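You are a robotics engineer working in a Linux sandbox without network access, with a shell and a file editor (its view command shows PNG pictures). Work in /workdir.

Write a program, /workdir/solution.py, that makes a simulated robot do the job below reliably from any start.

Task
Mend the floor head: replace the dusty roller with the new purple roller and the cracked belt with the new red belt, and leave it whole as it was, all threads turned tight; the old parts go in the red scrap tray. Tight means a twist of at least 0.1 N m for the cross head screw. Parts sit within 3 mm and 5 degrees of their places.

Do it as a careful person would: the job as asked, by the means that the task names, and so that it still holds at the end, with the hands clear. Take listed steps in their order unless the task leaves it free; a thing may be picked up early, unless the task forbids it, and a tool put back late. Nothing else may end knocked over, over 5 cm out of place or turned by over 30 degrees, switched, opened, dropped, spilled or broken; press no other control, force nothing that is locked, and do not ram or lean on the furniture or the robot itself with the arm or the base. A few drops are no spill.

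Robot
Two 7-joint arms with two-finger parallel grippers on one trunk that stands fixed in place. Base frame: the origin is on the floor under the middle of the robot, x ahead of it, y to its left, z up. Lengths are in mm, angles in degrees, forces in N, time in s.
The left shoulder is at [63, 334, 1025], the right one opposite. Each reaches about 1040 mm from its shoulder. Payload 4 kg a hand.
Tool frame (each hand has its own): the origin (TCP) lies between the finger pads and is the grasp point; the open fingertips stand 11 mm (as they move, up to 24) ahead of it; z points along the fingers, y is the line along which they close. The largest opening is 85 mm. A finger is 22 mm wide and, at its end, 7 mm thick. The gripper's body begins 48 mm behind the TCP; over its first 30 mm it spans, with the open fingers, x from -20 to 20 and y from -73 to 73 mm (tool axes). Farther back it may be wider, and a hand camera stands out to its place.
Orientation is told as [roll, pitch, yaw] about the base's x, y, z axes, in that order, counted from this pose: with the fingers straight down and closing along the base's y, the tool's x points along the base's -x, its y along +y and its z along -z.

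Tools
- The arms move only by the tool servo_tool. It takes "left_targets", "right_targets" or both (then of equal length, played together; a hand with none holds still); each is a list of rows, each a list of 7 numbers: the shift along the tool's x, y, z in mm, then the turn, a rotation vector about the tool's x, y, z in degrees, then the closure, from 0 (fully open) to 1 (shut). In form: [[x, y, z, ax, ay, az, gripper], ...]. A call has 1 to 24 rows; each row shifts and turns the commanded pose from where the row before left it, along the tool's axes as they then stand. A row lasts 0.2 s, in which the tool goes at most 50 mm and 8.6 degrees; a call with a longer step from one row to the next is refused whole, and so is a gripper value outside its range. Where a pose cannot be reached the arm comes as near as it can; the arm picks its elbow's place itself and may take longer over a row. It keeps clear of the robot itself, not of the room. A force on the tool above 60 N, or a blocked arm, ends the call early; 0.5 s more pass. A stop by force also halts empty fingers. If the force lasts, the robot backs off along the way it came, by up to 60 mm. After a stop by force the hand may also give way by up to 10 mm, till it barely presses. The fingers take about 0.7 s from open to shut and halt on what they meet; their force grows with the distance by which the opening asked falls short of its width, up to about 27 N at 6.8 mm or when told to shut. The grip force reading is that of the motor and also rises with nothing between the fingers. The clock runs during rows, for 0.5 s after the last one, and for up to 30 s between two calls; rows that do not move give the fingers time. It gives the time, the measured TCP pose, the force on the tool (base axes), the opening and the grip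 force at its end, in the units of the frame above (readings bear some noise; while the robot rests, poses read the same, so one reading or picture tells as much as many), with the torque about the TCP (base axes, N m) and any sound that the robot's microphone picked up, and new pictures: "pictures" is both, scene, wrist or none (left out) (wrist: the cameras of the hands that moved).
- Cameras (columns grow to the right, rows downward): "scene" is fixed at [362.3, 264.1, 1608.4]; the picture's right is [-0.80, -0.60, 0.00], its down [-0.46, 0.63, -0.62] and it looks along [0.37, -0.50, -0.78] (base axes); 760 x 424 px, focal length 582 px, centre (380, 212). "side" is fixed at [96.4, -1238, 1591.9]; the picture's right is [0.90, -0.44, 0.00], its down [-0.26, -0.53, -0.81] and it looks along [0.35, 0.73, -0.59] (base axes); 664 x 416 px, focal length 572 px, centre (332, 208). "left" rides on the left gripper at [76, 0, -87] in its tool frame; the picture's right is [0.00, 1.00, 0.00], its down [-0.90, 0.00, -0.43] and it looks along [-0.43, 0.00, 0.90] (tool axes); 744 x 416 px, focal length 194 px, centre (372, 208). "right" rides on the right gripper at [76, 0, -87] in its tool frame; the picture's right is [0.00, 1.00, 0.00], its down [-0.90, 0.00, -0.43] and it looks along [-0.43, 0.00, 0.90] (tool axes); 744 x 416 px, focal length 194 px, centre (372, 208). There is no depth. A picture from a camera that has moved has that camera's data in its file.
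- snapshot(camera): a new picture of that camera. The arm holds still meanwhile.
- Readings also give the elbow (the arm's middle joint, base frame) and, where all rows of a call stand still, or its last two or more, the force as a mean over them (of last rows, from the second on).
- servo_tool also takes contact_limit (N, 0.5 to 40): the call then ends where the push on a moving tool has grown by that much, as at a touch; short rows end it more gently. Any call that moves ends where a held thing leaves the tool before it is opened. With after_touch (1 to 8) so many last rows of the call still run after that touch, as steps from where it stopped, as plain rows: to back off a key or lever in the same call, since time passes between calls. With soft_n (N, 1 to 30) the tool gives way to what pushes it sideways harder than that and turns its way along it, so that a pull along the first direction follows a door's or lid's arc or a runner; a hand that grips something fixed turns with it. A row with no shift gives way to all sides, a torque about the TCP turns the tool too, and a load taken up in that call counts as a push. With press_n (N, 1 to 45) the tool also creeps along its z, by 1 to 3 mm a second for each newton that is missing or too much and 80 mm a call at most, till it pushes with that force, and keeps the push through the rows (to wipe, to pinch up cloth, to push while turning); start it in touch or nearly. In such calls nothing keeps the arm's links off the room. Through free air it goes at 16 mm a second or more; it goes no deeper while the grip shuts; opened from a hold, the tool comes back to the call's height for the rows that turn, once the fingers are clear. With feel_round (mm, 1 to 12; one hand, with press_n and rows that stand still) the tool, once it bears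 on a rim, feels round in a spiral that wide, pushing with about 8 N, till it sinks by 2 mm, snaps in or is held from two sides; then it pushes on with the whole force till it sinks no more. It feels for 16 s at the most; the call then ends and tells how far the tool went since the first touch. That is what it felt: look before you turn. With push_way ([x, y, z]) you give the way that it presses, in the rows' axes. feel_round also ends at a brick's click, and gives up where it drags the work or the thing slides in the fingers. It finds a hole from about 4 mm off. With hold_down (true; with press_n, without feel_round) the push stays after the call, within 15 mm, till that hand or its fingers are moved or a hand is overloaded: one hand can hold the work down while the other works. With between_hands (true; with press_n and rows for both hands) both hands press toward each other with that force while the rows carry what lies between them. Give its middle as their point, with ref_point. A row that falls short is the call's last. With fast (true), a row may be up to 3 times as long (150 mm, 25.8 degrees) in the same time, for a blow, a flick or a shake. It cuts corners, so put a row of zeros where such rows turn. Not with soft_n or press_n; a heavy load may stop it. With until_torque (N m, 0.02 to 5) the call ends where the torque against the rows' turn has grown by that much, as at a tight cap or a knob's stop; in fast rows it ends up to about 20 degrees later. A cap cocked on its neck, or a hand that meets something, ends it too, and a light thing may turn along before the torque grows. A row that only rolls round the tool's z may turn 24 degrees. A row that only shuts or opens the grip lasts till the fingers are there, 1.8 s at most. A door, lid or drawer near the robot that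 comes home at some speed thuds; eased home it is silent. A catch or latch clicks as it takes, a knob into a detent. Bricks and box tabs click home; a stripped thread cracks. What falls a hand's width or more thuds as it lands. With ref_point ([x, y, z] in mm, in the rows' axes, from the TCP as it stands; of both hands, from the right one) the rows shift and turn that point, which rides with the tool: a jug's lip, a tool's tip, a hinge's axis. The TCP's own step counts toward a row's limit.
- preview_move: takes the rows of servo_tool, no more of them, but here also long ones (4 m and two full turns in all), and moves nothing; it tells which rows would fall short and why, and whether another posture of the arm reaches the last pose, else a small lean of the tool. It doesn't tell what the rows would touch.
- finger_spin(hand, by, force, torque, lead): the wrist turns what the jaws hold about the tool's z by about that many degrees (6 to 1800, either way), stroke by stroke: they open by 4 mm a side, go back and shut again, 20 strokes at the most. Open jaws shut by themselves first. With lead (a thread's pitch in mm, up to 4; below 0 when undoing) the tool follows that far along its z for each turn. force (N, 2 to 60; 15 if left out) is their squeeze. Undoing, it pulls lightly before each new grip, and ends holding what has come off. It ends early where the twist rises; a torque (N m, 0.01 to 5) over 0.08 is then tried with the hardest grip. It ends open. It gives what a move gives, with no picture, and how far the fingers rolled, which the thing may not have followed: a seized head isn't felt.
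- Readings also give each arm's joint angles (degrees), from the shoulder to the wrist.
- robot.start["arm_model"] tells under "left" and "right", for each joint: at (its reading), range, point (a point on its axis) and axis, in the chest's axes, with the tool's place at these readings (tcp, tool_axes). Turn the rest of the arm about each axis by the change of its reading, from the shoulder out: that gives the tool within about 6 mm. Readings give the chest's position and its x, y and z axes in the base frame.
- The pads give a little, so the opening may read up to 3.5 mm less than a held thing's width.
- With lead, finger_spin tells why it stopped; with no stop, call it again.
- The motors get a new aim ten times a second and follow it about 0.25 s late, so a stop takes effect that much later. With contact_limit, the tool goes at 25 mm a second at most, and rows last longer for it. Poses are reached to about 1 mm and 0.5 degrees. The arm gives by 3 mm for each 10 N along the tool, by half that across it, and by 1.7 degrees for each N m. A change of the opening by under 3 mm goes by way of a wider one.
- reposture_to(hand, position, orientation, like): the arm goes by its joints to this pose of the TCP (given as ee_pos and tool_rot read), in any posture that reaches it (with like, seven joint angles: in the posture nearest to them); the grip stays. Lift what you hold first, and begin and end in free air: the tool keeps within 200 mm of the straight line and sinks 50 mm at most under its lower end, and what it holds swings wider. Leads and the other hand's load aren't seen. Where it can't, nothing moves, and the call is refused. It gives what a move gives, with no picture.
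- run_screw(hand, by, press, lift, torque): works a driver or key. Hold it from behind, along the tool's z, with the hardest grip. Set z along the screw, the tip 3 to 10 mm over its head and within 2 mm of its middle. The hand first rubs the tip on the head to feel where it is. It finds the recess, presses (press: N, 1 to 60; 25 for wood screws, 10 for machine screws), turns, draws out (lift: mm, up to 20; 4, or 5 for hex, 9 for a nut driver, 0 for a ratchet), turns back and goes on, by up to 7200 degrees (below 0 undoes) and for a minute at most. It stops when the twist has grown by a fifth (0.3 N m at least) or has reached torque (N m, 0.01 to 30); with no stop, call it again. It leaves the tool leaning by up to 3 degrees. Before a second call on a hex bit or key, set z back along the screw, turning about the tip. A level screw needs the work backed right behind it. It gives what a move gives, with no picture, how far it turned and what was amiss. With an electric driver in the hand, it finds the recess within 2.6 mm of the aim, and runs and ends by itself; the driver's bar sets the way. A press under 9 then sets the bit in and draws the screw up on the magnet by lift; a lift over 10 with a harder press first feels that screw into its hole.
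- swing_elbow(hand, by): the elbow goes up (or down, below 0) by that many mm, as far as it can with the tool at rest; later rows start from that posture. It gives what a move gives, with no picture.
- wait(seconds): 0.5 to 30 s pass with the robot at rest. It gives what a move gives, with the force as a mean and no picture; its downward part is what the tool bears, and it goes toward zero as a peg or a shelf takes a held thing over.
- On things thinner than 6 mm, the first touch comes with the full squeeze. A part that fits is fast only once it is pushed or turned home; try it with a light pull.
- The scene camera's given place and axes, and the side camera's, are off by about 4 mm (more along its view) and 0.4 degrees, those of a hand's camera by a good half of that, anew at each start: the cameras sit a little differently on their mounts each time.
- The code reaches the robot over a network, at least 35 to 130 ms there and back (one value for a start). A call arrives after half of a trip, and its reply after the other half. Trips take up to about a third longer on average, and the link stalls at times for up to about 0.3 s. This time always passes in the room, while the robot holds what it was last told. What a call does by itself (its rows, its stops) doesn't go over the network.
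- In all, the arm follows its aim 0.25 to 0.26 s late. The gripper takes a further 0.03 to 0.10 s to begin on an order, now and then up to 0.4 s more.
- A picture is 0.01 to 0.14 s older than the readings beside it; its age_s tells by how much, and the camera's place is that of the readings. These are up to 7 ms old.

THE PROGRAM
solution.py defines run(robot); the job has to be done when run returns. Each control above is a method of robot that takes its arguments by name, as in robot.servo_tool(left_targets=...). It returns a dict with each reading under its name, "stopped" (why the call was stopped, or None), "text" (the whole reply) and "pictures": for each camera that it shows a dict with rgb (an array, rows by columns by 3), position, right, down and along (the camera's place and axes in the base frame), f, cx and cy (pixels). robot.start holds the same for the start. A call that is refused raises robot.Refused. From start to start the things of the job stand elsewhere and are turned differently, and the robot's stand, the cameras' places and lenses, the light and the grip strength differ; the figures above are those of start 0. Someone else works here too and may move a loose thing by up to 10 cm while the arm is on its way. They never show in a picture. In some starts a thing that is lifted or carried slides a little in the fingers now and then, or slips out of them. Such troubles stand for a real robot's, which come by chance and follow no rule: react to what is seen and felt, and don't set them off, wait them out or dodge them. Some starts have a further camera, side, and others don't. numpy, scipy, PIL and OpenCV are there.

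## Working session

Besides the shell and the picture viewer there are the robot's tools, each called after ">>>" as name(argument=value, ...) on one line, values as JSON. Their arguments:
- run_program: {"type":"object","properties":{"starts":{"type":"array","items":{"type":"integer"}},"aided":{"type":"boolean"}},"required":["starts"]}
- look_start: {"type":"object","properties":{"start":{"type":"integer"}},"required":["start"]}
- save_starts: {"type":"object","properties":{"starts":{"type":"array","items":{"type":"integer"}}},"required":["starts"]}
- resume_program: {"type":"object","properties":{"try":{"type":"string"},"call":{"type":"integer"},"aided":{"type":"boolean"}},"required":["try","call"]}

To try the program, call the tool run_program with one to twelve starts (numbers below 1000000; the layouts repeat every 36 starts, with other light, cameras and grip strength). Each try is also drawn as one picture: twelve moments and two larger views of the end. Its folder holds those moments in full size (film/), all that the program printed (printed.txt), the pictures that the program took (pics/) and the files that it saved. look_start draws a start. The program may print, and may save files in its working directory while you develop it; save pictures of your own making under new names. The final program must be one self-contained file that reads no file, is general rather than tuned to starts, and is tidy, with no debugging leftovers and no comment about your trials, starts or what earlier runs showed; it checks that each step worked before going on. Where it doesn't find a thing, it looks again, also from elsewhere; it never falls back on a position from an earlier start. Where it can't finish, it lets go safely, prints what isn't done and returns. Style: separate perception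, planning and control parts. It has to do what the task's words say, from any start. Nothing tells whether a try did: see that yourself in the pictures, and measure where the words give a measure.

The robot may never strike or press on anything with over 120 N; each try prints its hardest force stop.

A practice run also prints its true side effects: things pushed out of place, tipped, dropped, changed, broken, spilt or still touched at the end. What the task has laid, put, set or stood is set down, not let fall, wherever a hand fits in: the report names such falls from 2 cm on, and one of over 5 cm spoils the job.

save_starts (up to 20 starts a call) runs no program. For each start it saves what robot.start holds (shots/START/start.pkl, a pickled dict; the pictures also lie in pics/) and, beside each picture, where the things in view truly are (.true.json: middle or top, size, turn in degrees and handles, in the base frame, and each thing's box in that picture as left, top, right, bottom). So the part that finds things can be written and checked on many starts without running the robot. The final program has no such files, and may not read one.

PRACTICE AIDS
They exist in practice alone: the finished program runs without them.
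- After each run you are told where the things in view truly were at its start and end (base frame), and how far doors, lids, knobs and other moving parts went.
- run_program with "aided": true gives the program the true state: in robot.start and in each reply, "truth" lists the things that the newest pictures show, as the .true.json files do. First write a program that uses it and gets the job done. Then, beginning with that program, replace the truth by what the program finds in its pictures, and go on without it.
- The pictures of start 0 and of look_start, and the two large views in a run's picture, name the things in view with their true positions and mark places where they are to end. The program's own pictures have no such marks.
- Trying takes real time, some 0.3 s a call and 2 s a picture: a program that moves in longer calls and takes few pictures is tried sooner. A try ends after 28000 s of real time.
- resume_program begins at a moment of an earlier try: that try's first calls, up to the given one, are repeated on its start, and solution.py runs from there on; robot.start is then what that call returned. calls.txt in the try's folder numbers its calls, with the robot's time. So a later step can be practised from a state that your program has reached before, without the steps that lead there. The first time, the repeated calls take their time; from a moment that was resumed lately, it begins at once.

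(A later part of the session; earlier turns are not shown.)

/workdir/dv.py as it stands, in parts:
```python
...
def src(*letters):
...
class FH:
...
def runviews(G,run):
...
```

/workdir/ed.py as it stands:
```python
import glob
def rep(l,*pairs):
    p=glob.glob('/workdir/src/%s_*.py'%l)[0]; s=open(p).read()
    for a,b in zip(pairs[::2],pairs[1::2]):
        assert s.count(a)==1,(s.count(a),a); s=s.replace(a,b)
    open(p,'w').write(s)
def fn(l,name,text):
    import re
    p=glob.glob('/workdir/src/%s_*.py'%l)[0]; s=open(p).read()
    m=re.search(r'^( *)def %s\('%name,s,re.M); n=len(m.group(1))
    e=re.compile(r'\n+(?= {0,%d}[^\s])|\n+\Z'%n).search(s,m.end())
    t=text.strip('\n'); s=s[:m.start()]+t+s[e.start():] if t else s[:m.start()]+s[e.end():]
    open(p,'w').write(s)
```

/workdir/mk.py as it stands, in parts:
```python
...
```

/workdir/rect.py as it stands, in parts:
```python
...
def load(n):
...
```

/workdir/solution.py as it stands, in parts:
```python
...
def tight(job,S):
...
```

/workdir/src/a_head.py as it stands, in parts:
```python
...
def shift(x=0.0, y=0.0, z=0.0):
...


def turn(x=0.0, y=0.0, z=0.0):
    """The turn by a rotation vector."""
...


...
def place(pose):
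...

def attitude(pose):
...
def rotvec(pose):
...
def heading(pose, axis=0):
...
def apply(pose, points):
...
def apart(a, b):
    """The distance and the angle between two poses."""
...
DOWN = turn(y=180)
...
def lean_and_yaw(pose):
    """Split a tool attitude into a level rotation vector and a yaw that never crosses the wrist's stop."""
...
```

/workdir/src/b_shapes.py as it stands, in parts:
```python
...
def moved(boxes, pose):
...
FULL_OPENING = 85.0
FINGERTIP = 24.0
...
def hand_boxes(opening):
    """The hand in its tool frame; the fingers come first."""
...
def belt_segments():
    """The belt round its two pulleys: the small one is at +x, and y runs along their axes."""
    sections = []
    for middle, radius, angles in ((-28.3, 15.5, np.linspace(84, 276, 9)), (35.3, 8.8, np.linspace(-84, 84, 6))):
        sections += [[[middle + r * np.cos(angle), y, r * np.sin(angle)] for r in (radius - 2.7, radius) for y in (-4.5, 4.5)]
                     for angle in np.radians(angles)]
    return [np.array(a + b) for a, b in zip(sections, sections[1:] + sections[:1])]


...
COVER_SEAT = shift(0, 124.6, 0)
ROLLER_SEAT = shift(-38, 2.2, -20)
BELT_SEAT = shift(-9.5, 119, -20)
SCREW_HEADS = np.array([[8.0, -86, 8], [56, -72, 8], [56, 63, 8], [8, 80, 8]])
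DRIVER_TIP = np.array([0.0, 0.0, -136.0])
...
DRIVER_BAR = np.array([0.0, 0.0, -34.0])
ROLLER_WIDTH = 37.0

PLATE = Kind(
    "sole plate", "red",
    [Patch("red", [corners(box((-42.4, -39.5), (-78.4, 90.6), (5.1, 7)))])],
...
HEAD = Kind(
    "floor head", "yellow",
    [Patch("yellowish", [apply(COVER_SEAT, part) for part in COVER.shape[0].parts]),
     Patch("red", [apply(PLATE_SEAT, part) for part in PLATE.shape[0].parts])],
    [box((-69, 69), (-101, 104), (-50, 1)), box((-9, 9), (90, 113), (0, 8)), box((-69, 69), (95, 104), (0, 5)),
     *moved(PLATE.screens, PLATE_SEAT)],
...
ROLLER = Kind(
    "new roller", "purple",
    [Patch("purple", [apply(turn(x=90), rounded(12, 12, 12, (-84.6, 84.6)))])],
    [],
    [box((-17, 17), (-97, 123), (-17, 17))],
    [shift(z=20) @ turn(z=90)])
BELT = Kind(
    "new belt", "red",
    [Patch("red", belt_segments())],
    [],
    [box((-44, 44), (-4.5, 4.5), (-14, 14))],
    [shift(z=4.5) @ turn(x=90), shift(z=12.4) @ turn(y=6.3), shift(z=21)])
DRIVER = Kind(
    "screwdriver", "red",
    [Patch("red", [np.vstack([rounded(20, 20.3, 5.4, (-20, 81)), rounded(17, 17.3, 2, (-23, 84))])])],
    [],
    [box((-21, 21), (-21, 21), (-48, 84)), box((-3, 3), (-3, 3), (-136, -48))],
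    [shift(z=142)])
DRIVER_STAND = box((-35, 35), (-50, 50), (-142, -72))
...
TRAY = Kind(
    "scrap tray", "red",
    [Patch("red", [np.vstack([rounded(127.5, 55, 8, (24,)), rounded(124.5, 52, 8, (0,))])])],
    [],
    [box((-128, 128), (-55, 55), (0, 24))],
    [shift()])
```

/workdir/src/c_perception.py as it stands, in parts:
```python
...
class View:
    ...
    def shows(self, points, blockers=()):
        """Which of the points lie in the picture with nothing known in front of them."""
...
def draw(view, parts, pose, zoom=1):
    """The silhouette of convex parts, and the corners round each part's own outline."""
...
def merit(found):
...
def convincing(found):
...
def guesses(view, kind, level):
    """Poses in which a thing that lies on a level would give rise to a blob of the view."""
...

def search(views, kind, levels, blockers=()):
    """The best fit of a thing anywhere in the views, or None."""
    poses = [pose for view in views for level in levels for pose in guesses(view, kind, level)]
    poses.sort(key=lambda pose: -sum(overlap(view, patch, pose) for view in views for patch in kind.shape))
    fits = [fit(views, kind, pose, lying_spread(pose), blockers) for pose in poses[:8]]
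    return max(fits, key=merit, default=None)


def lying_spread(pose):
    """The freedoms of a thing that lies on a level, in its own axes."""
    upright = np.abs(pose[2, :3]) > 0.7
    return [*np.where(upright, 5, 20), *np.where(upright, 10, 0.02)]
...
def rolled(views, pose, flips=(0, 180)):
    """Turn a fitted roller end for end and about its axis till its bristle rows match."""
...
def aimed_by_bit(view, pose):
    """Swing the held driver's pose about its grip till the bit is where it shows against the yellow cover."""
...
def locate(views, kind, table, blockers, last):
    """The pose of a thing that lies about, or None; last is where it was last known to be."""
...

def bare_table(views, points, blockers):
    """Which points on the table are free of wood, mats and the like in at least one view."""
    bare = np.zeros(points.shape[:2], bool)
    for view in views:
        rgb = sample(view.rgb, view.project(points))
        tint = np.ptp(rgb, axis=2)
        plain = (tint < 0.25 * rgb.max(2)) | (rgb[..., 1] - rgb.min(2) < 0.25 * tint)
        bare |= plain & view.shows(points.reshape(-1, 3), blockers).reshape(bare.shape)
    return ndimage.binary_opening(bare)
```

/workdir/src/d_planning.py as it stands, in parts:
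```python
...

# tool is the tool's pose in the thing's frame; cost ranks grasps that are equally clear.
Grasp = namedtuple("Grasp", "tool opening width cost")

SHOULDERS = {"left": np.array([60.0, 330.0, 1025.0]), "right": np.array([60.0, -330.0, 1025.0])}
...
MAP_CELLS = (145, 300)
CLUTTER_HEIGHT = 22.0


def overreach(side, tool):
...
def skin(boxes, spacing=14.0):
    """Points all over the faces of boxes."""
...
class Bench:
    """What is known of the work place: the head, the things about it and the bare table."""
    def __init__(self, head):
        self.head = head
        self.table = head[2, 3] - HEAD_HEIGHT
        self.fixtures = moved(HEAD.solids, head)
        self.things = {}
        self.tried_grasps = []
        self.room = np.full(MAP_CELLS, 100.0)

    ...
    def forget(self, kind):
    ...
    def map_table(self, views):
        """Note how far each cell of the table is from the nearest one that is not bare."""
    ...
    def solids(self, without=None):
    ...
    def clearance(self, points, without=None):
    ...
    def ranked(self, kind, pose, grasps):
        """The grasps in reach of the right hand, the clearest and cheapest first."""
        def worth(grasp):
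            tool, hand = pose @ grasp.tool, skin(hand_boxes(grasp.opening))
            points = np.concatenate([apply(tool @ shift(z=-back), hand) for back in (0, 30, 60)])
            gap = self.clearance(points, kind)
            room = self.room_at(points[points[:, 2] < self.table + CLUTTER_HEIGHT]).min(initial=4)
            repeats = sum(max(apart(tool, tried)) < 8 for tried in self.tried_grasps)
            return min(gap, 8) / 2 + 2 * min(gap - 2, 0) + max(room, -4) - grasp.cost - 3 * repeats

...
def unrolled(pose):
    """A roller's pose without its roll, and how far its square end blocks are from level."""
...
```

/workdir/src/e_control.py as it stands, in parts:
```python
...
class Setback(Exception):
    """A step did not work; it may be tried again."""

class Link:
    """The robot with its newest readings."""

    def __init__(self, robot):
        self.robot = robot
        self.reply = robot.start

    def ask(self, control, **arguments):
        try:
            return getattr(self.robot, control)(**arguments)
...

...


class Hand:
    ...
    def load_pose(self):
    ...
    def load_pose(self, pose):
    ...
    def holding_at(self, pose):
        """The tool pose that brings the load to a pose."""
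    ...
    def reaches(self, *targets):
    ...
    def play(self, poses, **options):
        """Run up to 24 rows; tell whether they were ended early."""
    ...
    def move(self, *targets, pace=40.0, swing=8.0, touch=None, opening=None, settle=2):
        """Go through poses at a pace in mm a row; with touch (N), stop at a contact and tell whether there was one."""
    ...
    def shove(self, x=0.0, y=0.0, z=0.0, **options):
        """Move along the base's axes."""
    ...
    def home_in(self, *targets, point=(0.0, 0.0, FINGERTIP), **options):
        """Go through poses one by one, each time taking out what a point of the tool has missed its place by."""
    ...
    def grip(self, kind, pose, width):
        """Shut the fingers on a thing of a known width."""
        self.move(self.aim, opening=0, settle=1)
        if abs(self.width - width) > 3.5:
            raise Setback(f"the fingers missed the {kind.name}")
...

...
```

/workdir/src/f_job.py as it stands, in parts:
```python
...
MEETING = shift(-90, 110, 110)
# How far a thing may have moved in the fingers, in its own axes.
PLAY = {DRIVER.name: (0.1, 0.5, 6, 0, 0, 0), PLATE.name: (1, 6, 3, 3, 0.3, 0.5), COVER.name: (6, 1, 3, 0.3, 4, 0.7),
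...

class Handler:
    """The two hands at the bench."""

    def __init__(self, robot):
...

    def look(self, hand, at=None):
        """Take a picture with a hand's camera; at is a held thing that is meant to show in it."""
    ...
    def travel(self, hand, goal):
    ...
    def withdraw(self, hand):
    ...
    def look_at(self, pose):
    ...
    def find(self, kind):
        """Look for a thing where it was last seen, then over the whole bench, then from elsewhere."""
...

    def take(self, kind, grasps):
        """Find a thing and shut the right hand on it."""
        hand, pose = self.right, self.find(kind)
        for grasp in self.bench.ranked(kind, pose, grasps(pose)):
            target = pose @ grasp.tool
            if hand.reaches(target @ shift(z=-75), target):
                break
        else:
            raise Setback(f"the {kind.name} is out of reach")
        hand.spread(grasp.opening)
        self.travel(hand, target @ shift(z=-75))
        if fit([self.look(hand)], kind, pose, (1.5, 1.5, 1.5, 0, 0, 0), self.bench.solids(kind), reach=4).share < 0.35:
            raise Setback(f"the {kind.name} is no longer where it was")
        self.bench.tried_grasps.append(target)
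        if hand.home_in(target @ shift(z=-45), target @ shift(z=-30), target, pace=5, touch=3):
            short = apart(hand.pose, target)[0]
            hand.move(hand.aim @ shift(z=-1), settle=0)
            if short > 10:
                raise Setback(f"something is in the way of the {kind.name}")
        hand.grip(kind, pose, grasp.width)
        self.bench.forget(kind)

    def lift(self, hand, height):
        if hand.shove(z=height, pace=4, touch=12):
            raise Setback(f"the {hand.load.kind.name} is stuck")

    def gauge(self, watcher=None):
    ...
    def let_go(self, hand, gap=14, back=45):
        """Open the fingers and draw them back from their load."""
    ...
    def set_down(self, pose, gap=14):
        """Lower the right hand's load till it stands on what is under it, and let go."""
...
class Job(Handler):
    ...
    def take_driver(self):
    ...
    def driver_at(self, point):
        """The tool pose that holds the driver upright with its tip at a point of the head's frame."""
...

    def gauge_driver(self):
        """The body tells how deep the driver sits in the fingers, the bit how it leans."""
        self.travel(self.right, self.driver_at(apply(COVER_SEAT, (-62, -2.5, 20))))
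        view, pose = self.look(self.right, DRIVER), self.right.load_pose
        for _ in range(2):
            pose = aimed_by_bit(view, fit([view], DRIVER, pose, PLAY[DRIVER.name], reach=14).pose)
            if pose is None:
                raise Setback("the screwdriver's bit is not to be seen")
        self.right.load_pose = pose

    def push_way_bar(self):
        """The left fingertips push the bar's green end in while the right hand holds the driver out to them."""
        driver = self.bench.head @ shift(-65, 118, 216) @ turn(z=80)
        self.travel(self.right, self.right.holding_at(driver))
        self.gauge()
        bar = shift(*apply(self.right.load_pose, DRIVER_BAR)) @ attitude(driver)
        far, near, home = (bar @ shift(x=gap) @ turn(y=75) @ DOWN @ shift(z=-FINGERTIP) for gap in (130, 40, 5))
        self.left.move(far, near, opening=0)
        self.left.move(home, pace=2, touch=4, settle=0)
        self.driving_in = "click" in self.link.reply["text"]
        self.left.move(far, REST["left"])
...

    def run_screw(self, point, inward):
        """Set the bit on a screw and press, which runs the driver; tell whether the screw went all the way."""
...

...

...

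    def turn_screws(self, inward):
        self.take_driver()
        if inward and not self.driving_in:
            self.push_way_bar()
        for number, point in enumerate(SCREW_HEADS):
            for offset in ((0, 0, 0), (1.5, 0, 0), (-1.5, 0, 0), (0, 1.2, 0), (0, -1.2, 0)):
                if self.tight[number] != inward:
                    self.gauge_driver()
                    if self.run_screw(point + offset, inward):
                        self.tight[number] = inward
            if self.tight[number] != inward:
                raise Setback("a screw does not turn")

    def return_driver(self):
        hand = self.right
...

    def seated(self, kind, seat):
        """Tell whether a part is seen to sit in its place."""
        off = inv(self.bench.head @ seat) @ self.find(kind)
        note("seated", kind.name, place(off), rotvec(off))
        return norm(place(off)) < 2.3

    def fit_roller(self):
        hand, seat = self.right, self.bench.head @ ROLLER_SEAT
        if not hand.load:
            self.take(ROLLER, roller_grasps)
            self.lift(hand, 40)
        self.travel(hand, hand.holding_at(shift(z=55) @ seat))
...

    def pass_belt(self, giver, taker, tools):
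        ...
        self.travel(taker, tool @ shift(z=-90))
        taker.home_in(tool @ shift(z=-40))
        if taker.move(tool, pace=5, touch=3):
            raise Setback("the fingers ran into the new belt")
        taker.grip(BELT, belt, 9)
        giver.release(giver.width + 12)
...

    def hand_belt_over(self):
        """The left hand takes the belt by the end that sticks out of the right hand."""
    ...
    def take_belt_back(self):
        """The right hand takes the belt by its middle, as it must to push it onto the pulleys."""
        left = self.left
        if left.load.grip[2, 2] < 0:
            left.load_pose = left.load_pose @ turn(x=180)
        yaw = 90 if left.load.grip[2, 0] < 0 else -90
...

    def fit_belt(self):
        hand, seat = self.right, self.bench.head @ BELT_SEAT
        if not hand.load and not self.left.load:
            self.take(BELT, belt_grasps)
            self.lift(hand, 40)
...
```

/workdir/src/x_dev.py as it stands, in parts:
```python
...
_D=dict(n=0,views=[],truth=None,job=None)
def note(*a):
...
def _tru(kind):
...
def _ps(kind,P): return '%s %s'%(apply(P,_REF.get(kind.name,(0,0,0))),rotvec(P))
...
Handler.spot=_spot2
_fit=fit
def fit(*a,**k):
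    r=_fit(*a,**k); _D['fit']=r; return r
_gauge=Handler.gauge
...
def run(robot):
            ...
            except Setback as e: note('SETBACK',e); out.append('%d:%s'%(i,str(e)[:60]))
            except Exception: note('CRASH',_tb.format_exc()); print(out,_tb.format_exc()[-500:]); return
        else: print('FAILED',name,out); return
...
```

```bash
cd /workdir && python - <<'E'
from ed import *
# ---- perception
fn('c','overlap','''
def overlap(view, patch, pose, blockers):
    """How well a patch's silhouette covers its colour and nothing more, from 0 to 1."""
    if not view.shows(apply(pose, [np.concatenate(patch.parts).mean(0)]), blockers)[0]:
        return 0.0
    canvas = draw(view, patch.parts, pose)[0]
    left, top, width, height = cv2.boundingRect(canvas)
    window = np.s_[max(top - 8, 0):top + height + 8, max(left - 8, 0):left + width + 8]
    drawn, seen = (cv2.GaussianBlur(np.float32(layer[window]), (0, 0), 2)
                   for layer in (canvas, view.layer(patch.colour)[1]))
    return np.minimum(drawn, seen).sum() / (np.maximum(drawn, seen)[drawn > 1e-3].sum() + 50)
''')
fn('c','search','''
def search(views, kind, levels, blockers=()):
    """The best fit of a thing anywhere in the views, or None."""
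    poses = [pose for view in views for level in levels for pose in guesses(view, kind, level)]
    poses.sort(key=lambda pose: -sum(overlap(view, patch, pose, blockers) for view in views for patch in kind.shape))
    chosen = []
    for pose in poses:
        if len(chosen) < 12 and all(max(apart(pose, other)) > 10 for other in chosen):
            chosen.append(pose)
    return max((fit(views, kind, pose, lying_spread(pose), blockers) for pose in chosen), key=merit, default=None)
''')
rep('c','''def bare_table(''','''def still_there(view, kind, pose, table, blockers):
    """Whether a view shows a thing at a pose, and not better anywhere else."""
    here = fit([view], kind, pose, (1.5, 1.5, 1.5, 0, 0, 0), blockers, reach=4)
    elsewhere = search([view], kind, [table], blockers)
    if convincing(elsewhere) and apart(elsewhere.pose, pose)[0] > 15 and merit(elsewhere) > 1.3 * merit(here):
        return False
    return here.share > 0.35


def in_fingers(view, kind, pose, tool):
    """The fit of a held thing, which may have slid and swung between the pads."""
    pads, axes = tool @ shift(z=FINGERTIP - 6), np.abs(inv(pose) @ tool)[:3, :3]
    spread = [*axes @ (6, 1, 3), *axes @ (0.5, 5, 0.7)]
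    first = fit([view], kind, pose, spread, reach=12)
    others = [fit([view], kind, pads @ shift(x=slide) @ turn(y=swing) @ inv(pads) @ pose, spread, reach=12)
              for slide, swing in ((-30, 0), (-12, 0), (12, 0), (30, 0), (0, -20), (0, -8), (0, 8), (0, 20))]
    return max([first, *others], key=lambda found: merit(found) * (1.15 if found is first else 1))


def driver_in_fingers(view, pose):
    """The held driver's pose, or None: its body tells how deep it sits in the fingers, its bit how it leans."""
    for depths in ((0, -6, 6, 12), (0,)):
        body = max((fit([view], DRIVER, pose @ shift(z=depth), (0.1, 0.5, 6, 0, 0, 0)) for depth in depths), key=merit)
        pose = aimed_by_bit(view, body.pose)
        if pose is None:
            break
    return pose


def bare_table(''')
# ---- planning
rep('d','''# tool is the tool's pose in the thing's frame; cost ranks grasps that are equally clear.
Grasp = namedtuple("Grasp", "tool opening width cost")''','''# tool is the tool's pose in the thing's frame; cost ranks grasps that are equally clear.
# cant is the angle by which the pads meet the thing askew, and by which they then set it straight.
Grasp = namedtuple("Grasp", "tool opening width cost cant", defaults=[0])''')
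fn('d','belt_grasps','''
def canted(angle):
    """The move of the tool that leans it sideways about its fingertips."""
    return shift(z=FINGERTIP - 4) @ turn(x=angle) @ shift(z=4 - FINGERTIP)


def belt_grasps(pose):
    """On the faces of a belt that stands; on one run of a belt that lies flat, with a finger inside the loop."""
    grasps = []
    for pitch, yaw in itertools.product((0, -10, 10, -20, 20, -30, 30), (180, 0)):
        fingers = (shift(z=11 * abs(np.sin(np.radians(pitch)))) @ turn(y=pitch) @ turn(z=yaw) @ DOWN
                   @ shift(z=-FINGERTIP))
        if abs(pose[2, 1]) < 0.7:
            upright = turn(x=0 if pose[2, 2] > 0 else 180)
            for (x, z), cant in itertools.product((BELT_HOLD, (-15, -9), (-22, 5), (0, 2), (20, 0)), (0, -12, 12)):
                cost = abs(pitch) / 10 + abs(cant) / 8 + 3 * (yaw == 0 or (x, z) != BELT_HOLD)
                grasps.append(Grasp(upright @ shift(x, 0, z) @ fingers @ canted(cant), 20, BELT_WIDTH, cost, cant))
            continue
        level = inv(pose) @ shift(*place(pose)) @ turn(z=heading(pose))
        for x, side, lean in itertools.product((-19, -8, 3, 12), (-1, 1), (0, 10, 20)):
            run = level @ shift(x, side * (11.2 - 0.105 * x), -8) @ turn(z=-6 * side)
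            cant = lean * side * (1 if yaw == 0 else -1)
            cost = abs(pitch) / 12 + lean / 8 + (x + 19) / 15
            grasps.append(Grasp(run @ fingers @ canted(cant), 12 - (x + 19) / 10 + lean / 10, BELT_THICKNESS, cost, cant))
    return grasps


def fit_for_pulleys(grip):
    """Whether a belt is held so that the fingers pass between the pulleys."""
    x, _, z = apply(inv(grip), (0, 0, FINGERTIP))
    return grip[2, 2] < -0.92 and abs(x - BELT_HOLD[0]) < 5 and -14 < z < 0
''')
rep('d','CLUTTER_HEIGHT = 22.0\n','CLUTTER_HEIGHT = 22.0\nBELT_HOLD = (10, -9.5)\n')
rep('b','ROLLER_WIDTH = 37.0\n','ROLLER_WIDTH = 37.0\nBELT_WIDTH = 9.0\nBELT_THICKNESS = 2.7\n',
    'for r in (radius - 2.7, radius) for y in (-4.5, 4.5)]\n','\n                      for r in (radius - BELT_THICKNESS, radius) for y in (-BELT_WIDTH / 2, BELT_WIDTH / 2)]\n')
rep('b','r * np.sin(angle)] \n','r * np.sin(angle)]\n')
# ---- control
fn('e','press','''
    def press(self, force, rows, swivel=0.0, **options):
        """Push down with a force for some rows, each of which may turn the tool about the vertical."""
        poses = [shift(*place(self.aim)) @ turn(z=swivel * (row + 1)) @ attitude(self.aim) for row in range(rows)]
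        return self.play(poses, press_n=force, push_way=[-float(part) for part in self.aim[2, :3]], **options)
''')
rep('e','if abs(self.width - width) > 3.5:','if not -min(3.5, width / 2) < self.width - width < 3.5:',
'''class Link:''','''class Stuck(Setback):
    """A gripped thing does not come away."""


class Link:''')
# ---- job
import re
s=open('src/f_job.py').read(); a=s.index('# How far a thing may have moved'); b=s.index('\n\nclass Handler'); open('src/f_job.py','w').write(s[:a]+'''SCREW_SEARCH = ((0, 0), (0, 0), (1.3, 0), (-1.3, 0), (0, 1.2), (0, -1.2))
BELT_SEARCH = ((0, 0), (0, 1), (0, -1), (1, 0), (-1, 0), (1, 1), (-1, -1), (1, -1), (-1, 1), (0, 2), (0, -2))
'''+s[b:])
fn('f','take','''
    def take(self, kind, grasps):
        """Find a thing and shut the right hand on it."""
        hand, pose = self.right, self.find(kind)
        for grasp in self.bench.ranked(kind, pose, grasps(pose))[:60]:
            target = pose @ grasp.tool
            if hand.reaches(target @ shift(z=-75), target):
                break
        else:
            raise Setback(f"the {kind.name} is out of reach")
        hand.spread(grasp.opening)
        self.travel(hand, target @ shift(z=-75))
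        if not still_there(self.look(hand), kind, pose, self.bench.table, self.bench.solids(kind)):
            raise Setback(f"the {kind.name} is no longer where it was")
        if hand.home_in(target @ shift(z=-45), target @ shift(z=-28), target, pace=5, touch=3):
            short = apart(hand.pose, target)[0]
            hand.move(hand.aim @ shift(z=-1), settle=0)
            if short > 9:
                self.bench.failed_grasps.append(target)
                raise Setback(f"something is in the way of the {kind.name}")
        x, _, z = place(inv(target) @ hand.pose)
        self.bench.failed_grasps.append(target)
        hand.grip(kind, hand.pose @ inv(grasp.tool @ canted(-grasp.cant) @ shift(x, 0, z)), grasp.width)
        self.bench.failed_grasps.pop()
        self.bench.forget(kind)
''')
rep('d','self.tried_grasps = []','self.failed_grasps = []','repeats = sum(max(apart(tool, tried)) < 8 for tried in self.tried_grasps)','repeats = sum(np.exp(-np.hypot(*apart(tool, failed)) / 25) for failed in self.failed_grasps)','- 3 * repeats','- 5 * repeats')
rep('f','raise Setback(f"the {hand.load.kind.name} is stuck")','raise Stuck(f"the {hand.load.kind.name} is stuck")')
fn('f','gauge','''
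    def gauge(self, holder, watcher=None):
        """Measure how a hand's load sits in its fingers."""
        kind = holder.load.kind
        view = self.look(watcher or holder, kind)
        found = in_fingers(view, kind, holder.load_pose, holder.pose)
        if found.share < 0.35:
            raise Setback(f"the {kind.name} does not sit right in the fingers")
        holder.load_pose = rolled([view], found.pose, flips=(0,)) if kind is ROLLER else found.pose
''')
fn('f','gauge_driver','''
    def gauge_driver(self):
        """Measure how the driver sits in the fingers; its bit shows best over the yellow cover."""
        self.travel(self.right, self.driver_at(apply(COVER_SEAT, (-62, -2.5, 22))))
        pose = driver_in_fingers(self.look(self.right, DRIVER), self.right.load_pose)
        if pose is None:
            raise Setback("the screwdriver's bit is not to be seen")
        self.right.load_pose = pose
''')
rep('f','''        self.gauge()
        bar =''','''        bar =''','''        driver = self.bench.head @ shift(-65''','''        self.gauge_driver()
        driver = self.bench.head @ shift(-65''')
fn('f','run_screw','''
    def set_bit(self, point):
        """Lower the bit onto a screw's head."""
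        self.gauge_driver()
        above, *way_down = (self.driver_at(point + (0, 0, height)) for height in (14, 8, 3, -9))
        self.travel(self.right, above)
        self.right.home_in(*way_down, point=apply(self.right.load.grip, DRIVER_TIP), pace=2, touch=2)

    def bit_height(self):
        """The height of the bit's tip over the top of a tight screw."""
        return apply(inv(self.bench.head) @ self.right.load_pose, DRIVER_TIP)[2] - SCREW_HEADS[0, 2]

    def undo_screw(self, point, again):
        """Pressing runs the driver; a screw that comes out raises the bit. Tell whether the screw is loose."""
        self.set_bit(point)
        heights = []
        while len(heights) < 3 or heights[-1] - heights[-2] > 0.4:
            self.right.press(10, 7)
            heights.append(self.bit_height())
        note("heights", np.array(heights))
        return heights[-1] - min(heights) > 2 or again and heights[-1] > 0.6

    def tighten_screw(self, point):
        """Run the screw in till the twist rises, which a slow turn of the hand watches for. Tell whether it did."""
        self.set_bit(point + (0, 0, 5))
        heights = [self.bit_height()]
        for rows in (8, 8, 24, 12):
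            twisted = self.right.press(10, rows, swivel=-0.2, until_torque=TIGHT)
            heights.append(self.bit_height())
            note("heights", np.array(heights), twisted)
            if twisted and heights[-1] < 0.5:
                return True
            if len(heights) > 2 and heights[-2] - heights[-1] < 0.5 and not twisted:
                break
        return False
''')
fn('f','turn_screws','''
    def turn_screws(self, inward):
        self.take_driver()
        if inward and not self.driving_in:
            self.push_way_bar()
        for number, point in enumerate(SCREW_HEADS):
            for attempt, offset in enumerate(SCREW_SEARCH):
                if self.tight[number] != inward:
                    aim = point + (*offset, 0)
                    self.tight[number] = self.tighten_screw(aim) if inward else not self.undo_screw(aim, attempt > 0)
                    self.right.shove(z=24, pace=6)
            if self.tight[number] != inward:
                raise Setback("a screw does not turn")
''')
rep('f','SCREW_SEARCH = ','TIGHT = 0.16\nSCREW_SEARCH = ',
'''        self.gauge()
        self.set_down(self.parking''','''        self.gauge(self.right)
        self.set_down(self.parking''')
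fn('f','seated','''
    def seated(self, kind, seat):
        """Tell whether a part is seen to sit in its place."""
        target = self.bench.head @ seat
        others = [solid for other, pose in self.bench.things.values() if other not in (kind, ROLLER, BELT)
                  for solid in moved(other.solids, pose)]
        found = fit(self.look_at(target), kind, self.bench.pose(kind), (5, 5, 1, 0.5, 0.5, 3), others, reach=6)
        note("seated", kind.name, place(inv(target) @ found.pose), rotvec(inv(target) @ found.pose), found[1:], _tru(kind))
        gap, angle = apart(found.pose, target)
        return found.count > 50 and gap < 2.4 and angle < 4
''')
fn('f','fit_roller','''
    def press_roller_home(self):
        """Press on both ends of the roller with shut fingers; tell whether they lie as low as they should."""
        hand, seat, heights = self.right, self.bench.head @ ROLLER_SEAT, []
        hand.spread(0)
        for y in (-62, 62):
            top = seat @ shift(0, y, ROLLER_WIDTH / 2) @ turn(z=90) @ DOWN @ shift(z=-FINGERTIP)
            hand.move(shift(z=40) @ top)
            hand.move(shift(z=-6) @ top, pace=4, touch=5)
            heights.append(hand.pose[2, 3] - top[2, 3])
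            hand.move(shift(z=40) @ top, settle=0)
        note("roller heights", np.array(heights))
        return max(np.abs(heights)) < 2.5

    def fit_roller(self):
        hand, seat = self.right, self.bench.head @ ROLLER_SEAT
        if not hand.load:
            self.take(ROLLER, roller_grasps)
            self.lift(hand, 40)
        self.travel(hand, hand.holding_at(shift(z=60) @ seat))
        self.gauge(hand)
        level, roll = unrolled(hand.load_pose)
        hand.load_pose = level @ turn(y=roll)
        hand.move(hand.holding_at(shift(z=50) @ seat), pace=8, swing=3)
        hand.home_in(*(hand.holding_at(shift(z=height) @ seat) for height in (42, 34, 16)), pace=2, touch=1.5)
        hand.press(4, 12, soft_n=1)
        note("roller", place(inv(seat) @ hand.load_pose))
        if hand.load_pose[2, 3] > seat[2, 3] + 23:
            hand.shove(z=25, pace=5)
            raise Setback("the new roller's ends missed their slots")
        self.let_go(hand, gap=3.3)
        if not self.press_roller_home():
            raise Setback("the new roller is not down in its slots")
        self.bench.note(ROLLER, seat)
''')
fn('f','fit_belt','''
    def fetch_belt(self, above):
        """Get the new belt into the right hand in a grip that suits the pulleys."""
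        hand = self.right
        if not hand.load and not self.left.load:
            self.take(BELT, belt_grasps)
            self.lift(hand, 45)
        if hand.load:
            self.gauge(hand)
            if hand.load.grip[2, 2] > 0:
                hand.load_pose = hand.load_pose @ turn(x=180)
            if not (fit_for_pulleys(hand.load.grip) and hand.reaches(hand.holding_at(above))):
                self.hand_belt_over()
        if self.left.load:
            self.take_belt_back()

    def fit_belt(self):
        """The left camera watches while the right hand pushes the belt sideways onto its pulleys."""
        hand, seat = self.right, self.bench.head @ BELT_SEAT
        above = seat @ shift(0, 17, 45)
        self.fetch_belt(above)
        self.travel(hand, hand.holding_at(above))
        self.left.spread(FULL_OPENING)
        self.travel(self.left, seat @ shift(50, 85, 70) @ turn(x=-55) @ DOWN)
        self.gauge(hand, self.left)
        hand.move(hand.holding_at(above), hand.holding_at(seat @ shift(y=17)), pace=4, touch=4)
        for x, z in BELT_SEARCH:
            self.gauge(hand, self.left)
            hand.home_in(*(hand.holding_at(seat @ shift(x, y, z)) for y in (15, 12.5, -1)), pace=1.5, touch=3)
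            out = (inv(seat) @ hand.load_pose)[1, 3]
            note("belt", place(inv(seat) @ hand.load_pose))
            if out < 2:
                break
            hand.shove(*seat[:3, 1] * (17 - out), pace=3)
        else:
            raise Setback("the new belt does not go onto its pulleys")
        self.bench.note(BELT, hand.load_pose)
        hand.load = None
        hand.shove(*seat[:3, 1] * 2, opening=13.5, settle=4)
        hand.shove(z=50, pace=4)
        self.withdraw(self.left)
        if not self.seated(BELT, BELT_SEAT):
            note("BELT NOT SEATED")
''')
rep('f','''        self.gauge()
        hand.home_in(hand.holding_at(target @ shift(0, aside, height - 10)))
        hand.shove(z=28 - height, pace=3, touch=3)
        hand.home_in(hand.holding_at(target @ shift(z=15)), pace=2)
        hand.shove(z=-17, pace=2, touch=3, settle=0)
''','''        self.gauge(hand)
        hand.move(hand.holding_at(target @ shift(0, aside, height - 5)), swing=3)
        way_down = ((aside, height - 12), (aside, 18), (0, 15), (0, 12), (0, -2))
        hand.home_in(*(hand.holding_at(target @ shift(0, y, z)) for y, z in way_down), pace=3, touch=3)
''','''        taker.home_in(tool @ shift(z=-40))
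        if taker.move(tool, pace=5, touch=3):''','''        taker.move(tool @ shift(z=-45))
        if taker.home_in(tool, pace=5, touch=3):''','taker.grip(BELT, belt, 9)','taker.grip(BELT, belt, BELT_WIDTH)',
'''        left = self.left
        if left.load.grip[2, 2] < 0:''','''        left = self.left
        self.gauge(left)
        if left.load.grip[2, 2] < 0:''')
fn('x','_gauge2','''
def _gauge2(self,h,*a):
    g=h.load.grip; K=h.load.kind
    try: return _gauge(self,h,*a)
    finally:
        d=inv(g)@h.load.grip; note('GAUGE',K.name,_ps(K,h.load_pose),'d',place(d),rotvec(d),'%.2f %d'%_D['fit'][1:],'| T',_tru(K))
''')
rep('x','''_fit=fit
def fit(*a,**k):''','''_fit=in_fingers
def in_fingers(*a,**k):''',"_tb.format_exc()[-500:]","_tb.format_exc()[-100:]")
E
cat > h.py <<'E'
E
python mk.py 14 3 && python - <<'E'
from dv import *
import time
exec(src(*'abcd')); G=globals()
for run in ('037_start6','037_start34','034_start13','034_start9','034_start12'):
    V=runviews(G,run); r=V[11].r; m=[v for v in V if v.r['side']=='right'][-1].hand.mount_fix
    H=FH()
    for v in V[:8]: v.hand=H
    t=time.time(); F=search(V[:3],HEAD,range(610,860,25)); F=fit(V[:8],HEAD,F.pose,(20,20,20,0,0,5),calibrate=True)
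    B=Bench(F.pose); B.map_table(V[:8])
    for k in (DRIVER,TRAY,ROLLER,BELT): B.note(k,locate(V[:8],k,B.table,B.solids(k),None))
    B.fixtures+=moved([DRIVER_STAND],B.pose(DRIVER)); P=B.pose(BELT); t1=time.time(); R=B.ranked(BELT,P,belt_grasps(P))
    print(run,place(P),heading(P).round(),'%.1f %.1f'%(t1-t,time.time()-t1))
    for g in R[:3]: print('  ',apply(g.tool,(0,0,24)),g.cant,lean_and_yaw(P@g.tool),B.clearance(apply(P@g.tool,skin(hand_boxes(g.opening))),BELT).round(1))
E
```

```text
037_start6 [ 535.11 -478.    725.87] -158.0 23.4 1.7
   [-19.    -8.   -13.19] 0 (array([ 0., -0.,  0.]), np.float64(16.134108935194504)) 9.5
   [-19.    -8.   -13.19] 0 (array([-0.,  0.,  0.]), np.float64(196.1341089351945)) 9.5
   [-19.    -6.09 -13.19] 0 (array([-2.78,  9.61,  0.  ]), np.float64(16.134108935194504)) 9.9
037_start34 [ 565.85 -534.3   725.66] 19.0 28.8 1.7
   [-19.   -8.  -13.2] 0 (array([-0.,  0.,  0.]), np.float64(192.7405043138484)) 9.7
   [-19.   -8.  -13.2] 0 (array([ 0., -0.,  0.]), np.float64(12.740504313848398)) 9.7
   [ -8.    -8.   -12.04] 0 (array([-0.,  0.,  0.]), np.float64(192.7405043138484)) 11.4
034_start13 [ 754.01 -461.47  732.5 ] 142.0 26.1 0.7
   [-22.     0.     6.91] 0 (array([-10.57, -12.38,  -0.  ]), np.float64(321.7203557030473)) 3.9
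   [-22.     0.     8.76] 0 (array([-16.76, -20.24,  -0.  ]), np.float64(321.77646220986816)) 5.4
   [-21.97  -0.83   8.84] -12 (array([ -6.76, -27.62,  -0.  ]), np.float64(324.5845519307907)) 7.6
034_start9 [ 840.63 -362.05  726.65] 120.0 26.3 0.6
   [-19.05  -4.18 -12.5 ] -10 (array([-13.83, -17.46,  -0.  ]), np.float64(296.108259902845)) 2.3
   [ 3.   -4.24 10.89] 0 (array([-16.11, -11.85,  -0.  ]), np.float64(126.34064060702394)) 1.3
   [ 3.   -4.24 10.89] 0 (array([-16.11, -11.85,  -0.  ]), np.float64(306.34064060702394)) 1.3
034_start12 [ 629.89 -395.21  725.38] 172.0 25.1 1.6
   [-19.08  -6.03 -12.51] -10 (array([12.14,  7.19,  0.  ]), np.float64(-14.788377501321513)) 9.2
   [-19.08  -6.03 -12.51] 10 (array([12.14,  7.19,  0.  ]), np.float64(165.2116224986785)) 9.2
   [-19.09  -4.18 -12.51] -10 (array([14.66, 16.76,  0.  ]), np.float64(-15.678899623657989)) 12.3
```

>>> run_program(starts=[26,9,13,20], aided=true)

```text
start 26: the program ran to its end; ended at 687 s after 422 calls; force stops 0; side effects: fh belt is still touched; picture: runs/042_start26/film.png
truly, at the start (base frame, mm): purple roller middle [552.0, -248.0, 743.0], turned -90.0 degrees; red belt middle [584.0, -435.0, 741.0], turned -90.0 degrees; yellow belt cover middle [685.0, -146.0, 767.0], turned -90.0 degrees; grey sole plate middle [685.0, -263.0, 786.0], turned -90.0 degrees; dusty roller middle [647.0, -253.0, 760.0], turned -90.0 degrees; scrap top [658.0, -570.0, 724.0], turned -90.0 degrees; electric cross screwdriver middle [829.0, -460.0, 879.0], turned -90.0 degrees; red scrap tray middle [658.0, -570.0, 732.0], turned -90.0 degrees; yellow bristle strip middle [610.0, -725.0, 785.0], turned -90.0 degrees
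truly, at the end (base frame, mm): purple roller middle [647.0, -253.0, 760.0], turned -90.0 degrees; red belt middle [675.0, -136.0, 755.0], turned -90.0 degrees; yellow belt cover middle [696.0, 34.0, 747.0], turned 0.0 degrees; grey sole plate middle [565.0, 20.0, 730.0], turned -89.0 degrees; cross head screw middle [573.0, 95.0, 726.0], turned 142.0 degrees; cross head screw middle [620.0, 78.0, 726.0], turned -115.0 degrees; cross head screw middle [622.0, -56.0, 726.0], turned -120.0 degrees; dusty roller middle [660.0, -584.0, 742.0], turned -179.0 degrees; cracked belt middle [660.0, -539.0, 737.0], turned -89.0 degrees; scrap top [658.0, -568.0, 724.0], turned -90.0 degrees; leaflet middle [897.0, -170.0, 868.0], turned -89.0 degrees; address label middle [713.0, 250.0, 795.0], turned -90.0 degrees; label feeder middle [761.0, 250.0, 757.0], turned -90.0 degrees; electric cross screwdriver shaft middle [828.0, -460.0, 775.0], turned to 11376.9 degrees (shut 0.0, open 360.0); electric cross screwdriver middle [829.0, -460.0, 879.0], turned -90.0 degrees; red scrap tray middle [658.0, -568.0, 732.0], turned -90.0 degrees
truly, parts that move: blue mailer right inner wall turns from 90 (shut) to 0 (open) degrees: 0 at the start, 0 to 0 on the way, 0 at the end; blue mailer right wall top turns from 90 (shut) to 0 (open) degrees: 0 at the start, 0 to 0 on the way, 0 at the end; blue mailer right front ear turns from 90 (shut) to 0 (open) degrees: -0 at the start, -0 to -0 on the way, -0 at the end; blue mailer right outer wall turns from 90 (shut) to 0 (open) degrees: -0 at the start, -0 to -0 on the way, -0 at the end; blue mailer right back ear turns from 90 (shut) to 0 (open) degrees: 0 at the start, 0 to 0 on the way, 0 at the end; blue mailer front wall turns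 from 90 (shut) to 0 (open) degrees: 0 at the start, 0 to 0 on the way, 0 at the end; way bar (green end pushed in: it drives in; red: o slides from -5 (shut) to 5 (open) mm: -5 at the start, -5 to -5 on the way, -5 at the end; electric cross screwdriver shaft turns from 0 (shut) to 360 (open) degrees: 0 at the start, 0 to 11376.9 on the way, 11376.9 at the end
FAILED fit the new belt ['3:the sole plate slipped out of the fingers', "7:the new roller's ends missed their slots", '8:the new belt does not go onto its pulleys', '8:the new belt does not go onto its pulleys', '8:the new belt does not go onto its pulleys']

start 9: the program ran to its end; ended at 748 s after 438 calls; force stops 0; side effects: fh belt is still touched; picture: runs/042_start9/film.png
truly, at the start (base frame, mm): purple roller middle [552.0, -248.0, 743.0], turned -90.0 degrees; red belt middle [842.0, -364.0, 724.0], turned -87.0 degrees; yellow belt cover middle [685.0, -146.0, 767.0], turned -90.0 degrees; grey sole plate middle [685.0, -263.0, 786.0], turned -90.0 degrees; cross head screw middle [693.0, -188.0, 781.0], turned -90.0 degrees; dusty roller middle [647.0, -253.0, 760.0], turned -90.0 degrees; scrap top [658.0, -570.0, 724.0], turned -90.0 degrees; electric cross screwdriver middle [829.0, -460.0, 879.0], turned -90.0 degrees; red scrap tray middle [658.0, -570.0, 732.0], turned -90.0 degrees; yellow bristle strip middle [610.0, -725.0, 785.0], turned -90.0 degrees; green bristle strip middle [660.0, -725.0, 785.0], turned -90.0 degrees; way bar (green end pushed in: it drives in; red: o middle [834.0, -460.0, 828.0], slid to -5.0 (shut -5.0, open 5.0); green bristle strip middle [710.0, -725.0, 785.0], turned -90.0 degrees; electric cross screwdriver shaft middle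 [828.0, -460.0, 775.0], turned to 0.0 degrees (shut 0.0, open 360.0); yellow bristle strip middle [760.0, -725.0, 785.0], turned -90.0 degrees; address label middle [713.0, 250.0, 795.0], turned -90.0 degrees
truly, at the end (base frame, mm): purple roller middle [647.0, -254.0, 760.0], turned -90.0 degrees; red belt middle [675.0, -135.0, 756.0], turned -91.0 degrees; yellow belt cover middle [700.0, 35.0, 747.0], turned 0.0 degrees; grey sole plate middle [565.0, 20.0, 730.0], turned -89.0 degrees; cross head screw middle [573.0, 95.0, 726.0], turned 163.0 degrees; cross head screw middle [621.0, 79.0, 726.0], turned -127.0 degrees; cross head screw middle [623.0, -57.0, 726.0], turned 165.0 degrees; dusty roller middle [658.0, -583.0, 742.0], turned -180.0 degrees; cracked belt middle [658.0, -536.0, 737.0], turned -90.0 degrees; scrap top [658.0, -568.0, 724.0], turned -90.0 degrees; leaflet middle [933.0, -155.0, 868.0], turned -90.0 degrees; address label middle [713.0, 250.0, 795.0], turned -90.0 degrees; label feeder middle [761.0, 250.0, 757.0], turned -90.0 degrees; electric cross screwdriver shaft middle [828.0, -460.0, 775.0], turned to 11406.1 degrees (shut 0.0, open 360.0); way bar (green end pushed in: it drives in; red: o middle [835.0, -460.0, 828.0], slid to -5.0 (shut -5.0, open 5.0); electric cross screwdriver middle [831.0, -460.0, 879.0], turned -89.0 degrees
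truly, parts that move: way bar (green end pushed in: it drives in; red: o slides from -5 (shut) to 5 (open) mm: -5 at the start, -5 to -5 on the way, -5 at the end; electric cross screwdriver shaft turns from 0 (shut) to 360 (open) degrees: 0 at the start, 0 to 11406.1 on the way, 11406.1 at the end; blue mailer right inner wall turns from 90 (shut) to 0 (open) degrees: 0 at the start, 0 to 0 on the way, 0 at the end; blue mailer right wall top turns from 90 (shut) to 0 (open) degrees: 0 at the start, 0 to 0 on the way, 0 at the end; blue mailer right front ear turns from 90 (shut) to 0 (open) degrees: -0 at the start, -0 to -0 on the way, -0 at the end; blue mailer right outer wall turns from 90 (shut) to 0 (open) degrees: -0 at the start, -0 to -0 on the way, -0 at the end; blue mailer right back ear turns from 90 (shut) to 0 (open) degrees: 0 at the start, 0 to 0 on the way, 0 at the end; blue mailer front wall turns from 90 (shut) to 0 (open) degrees: 0 at the start, 0 to 0 on the way, 0 at the end
FAILED fit the new belt ['8:the new belt does not go onto its pulleys', '8:the new belt does not go onto its pulleys', '8:the new belt does not go onto its pulleys']

start 13: the program ran to its end; ended at 784 s after 457 calls; force stops 0; side effects: fh belt is still touched; picture: runs/042_start13/film.png
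truly, at the start (base frame, mm): purple roller middle [552.0, -298.0, 743.0], turned -90.0 degrees; red belt middle [753.0, -462.0, 733.0], turned 52.0 degrees; yellow belt cover middle [685.0, -196.0, 767.0], turned -90.0 degrees; grey sole plate middle [685.0, -313.0, 786.0], turned -90.0 degrees; cross head screw middle [693.0, -238.0, 781.0], turned -90.0 degrees; cross head screw middle [741.0, -255.0, 781.0], turned -90.0 degrees; dusty roller middle [647.0, -303.0, 760.0], turned -90.0 degrees; scrap top [658.0, -620.0, 724.0], turned -90.0 degrees; yellow bristle strip middle [610.0, -775.0, 785.0], turned -90.0 degrees
truly, at the end (base frame, mm): purple roller middle [647.0, -303.0, 760.0], turned -90.0 degrees; red belt middle [677.0, -184.0, 757.0], turned -92.0 degrees; yellow belt cover middle [711.0, 10.0, 747.0], turned -2.0 degrees; grey sole plate middle [569.0, -28.0, 730.0], turned -90.0 degrees; cross head screw middle [577.0, 47.0, 727.0], turned 69.0 degrees; cross head screw middle [624.0, 31.0, 726.0], turned -98.0 degrees; cross head screw middle [625.0, -104.0, 726.0], turned 162.0 degrees; dusty roller middle [655.0, -636.0, 742.0], turned 179.0 degrees; cracked belt middle [656.0, -584.0, 737.0], turned -91.0 degrees; scrap top [658.0, -617.0, 724.0], turned -90.0 degrees; leaflet middle [923.0, -142.0, 868.0], turned -93.0 degrees; address label middle [713.0, 200.0, 795.0], turned -90.0 degrees; label feeder middle [761.0, 200.0, 757.0], turned -90.0 degrees; electric cross screwdriver shaft middle [828.0, -509.0, 775.0], turned to 11855.3 degrees (shut 0.0, open 360.0); way bar (green end pushed in: it drives in; red: o middle [834.0, -509.0, 828.0], slid to -5.0 (shut -5.0, open 5.0); electric cross screwdriver middle [830.0,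 -509.0, 879.0], turned -90.0 degrees
truly, parts that move: blue mailer right front ear turns from 90 (shut) to 0 (open) degrees: -0 at the start, -0 to -0 on the way, -0 at the end; blue mailer right inner wall turns from 90 (shut) to 0 (open) degrees: 0 at the start, 0 to 0 on the way, 0 at the end; blue mailer right wall top turns from 90 (shut) to 0 (open) degrees: 0 at the start, 0 to 0 on the way, 0 at the end; blue mailer right outer wall turns from 90 (shut) to 0 (open) degrees: -0 at the start, -0 to -0 on the way, -0 at the end; blue mailer right back ear turns from 90 (shut) to 0 (open) degrees: 0 at the start, 0 to 0 on the way, 0 at the end; blue mailer front wall turns from 90 (shut) to 0 (open) degrees: 0 at the start, 0 to 0 on the way, 0 at the end; way bar (green end pushed in: it drives in; red: o slides from -5 (shut) to 5 (open) mm: -5 at the start, -5 to -5 on the way, -5 at the end; electric cross screwdriver shaft turns from 0 (shut) to 360 (open) degrees: 0 at the start, 0 to 11855.3 on the way, 11855.3 at the end
FAILED fit the new belt ['8:the new belt does not go onto its pulleys', '8:the new belt does not go onto its pulleys', '8:the new belt does not go onto its pulleys']

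start 20: the program ran to its end; ended at 221 s after 116 calls; force stops 0; side effects: fh sole is still touched; picture: runs/042_start20/film.png
truly, at the start (base frame, mm): purple roller middle [604.0, -30.0, 738.0], turned -28.0 degrees; red belt middle [539.0, -486.0, 724.0], turned 148.0 degrees; yellow belt cover middle [685.0, -146.0, 767.0], turned -90.0 degrees; grey sole plate middle [685.0, -263.0, 786.0], turned -90.0 degrees; cross head screw middle [693.0, -354.0, 781.0], turned -90.0 degrees; dusty roller middle [647.0, -253.0, 760.0], turned -90.0 degrees; scrap top [658.0, -570.0, 724.0], turned -90.0 degrees; address label middle [713.0, 250.0, 795.0], turned -90.0 degrees; electric cross screwdriver middle [829.0, -460.0, 879.0], turned -90.0 degrees; red scrap tray middle [658.0, -570.0, 732.0], turned -90.0 degrees; label feeder middle [761.0, 250.0, 757.0], turned -90.0 degrees; way bar (green end pushed in: it drives in; red: o middle [834.0, -460.0, 828.0], slid to -5.0 (shut -5.0, open 5.0); blue mailer right inner wall middle [560.0, 381.0, 721.0], turned to 0.0 degrees (shut 90.0, open 0.0); yellow bristle strip middle [610.0, -725.0, 785.0], turned -90.0 degrees; electric cross screwdriver shaft middle [828.0, -460.0, 775.0], turned to 0.0 degrees (shut 0.0, open 360.0); green bristle strip middle [660.0, -725.0, 785.0], turned -90.0 degrees
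truly, at the end (base frame, mm): purple roller middle [604.0, -30.0, 738.0], turned -28.0 degrees; red belt middle [539.0, -486.0, 724.0], turned 148.0 degrees; yellow belt cover middle [685.0, -146.0, 767.0], turned -90.0 degrees; grey sole plate middle [685.0, -262.0, 815.0], turned -90.0 degrees; cross head screw middle [694.0, -188.0, 811.0], turned 131.0 degrees; cross head screw middle [694.0, -354.0, 810.0], turned 108.0 degrees; cross head screw middle [742.0, -205.0, 810.0], turned -102.0 degrees; cross head screw middle [742.0, -340.0, 810.0], turned 129.0 degrees; dusty roller middle [647.0, -253.0, 760.0], turned -90.0 degrees; scrap top [658.0, -570.0, 724.0], turned -90.0 degrees; leaflet middle [907.0, -135.0, 868.0], turned -90.0 degrees; way bar (green end pushed in: it drives in; red: o middle [834.0, -461.0, 828.0], slid to -5.0 (shut -5.0, open 5.0); electric cross screwdriver middle [830.0, -461.0, 879.0], turned -90.0 degrees; electric cross screwdriver shaft middle [828.0, -461.0, 775.0], turned to 11913.1 degrees (shut 0.0, open 360.0); red scrap tray middle [658.0, -570.0, 732.0], turned -90.0 degrees; blue mailer right inner wall middle [560.0, 381.0, 721.0], turned to 0.0 degrees (shut 90.0, open 0.0)
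truly, parts that move: way bar (green end pushed in: it drives in; red: o slides from -5 (shut) to 5 (open) mm: -5 at the start, -5 to -5 on the way, -5 at the end; blue mailer right inner wall turns from 90 (shut) to 0 (open) degrees: 0 at the start, 0 to 0 on the way, 0 at the end; electric cross screwdriver shaft turns from 0 (shut) to 360 (open) degrees: 0 at the start, 0 to 11913.1 on the way, 11913.1 at the end; blue mailer right wall top turns from 90 (shut) to 0 (open) degrees: 0 at the start, 0 to 0 on the way, 0 at the end; blue mailer right front ear turns from 90 (shut) to 0 (open) degrees: -0 at the start, -0 to -0 on the way, -0 at the end; blue mailer right outer wall turns from 90 (shut) to 0 (open) degrees: -0 at the start, -0 to -0 on the way, -0 at the end; blue mailer right back ear turns from 90 (shut) to 0 (open) degrees: 0 at the start, 0 to 0 on the way, 0 at the end
FAILED take off the sole plate ['3:there is no room for the sole plate', '3:there is no room for the sole plate', '3:there is no room for the sole plate']
```

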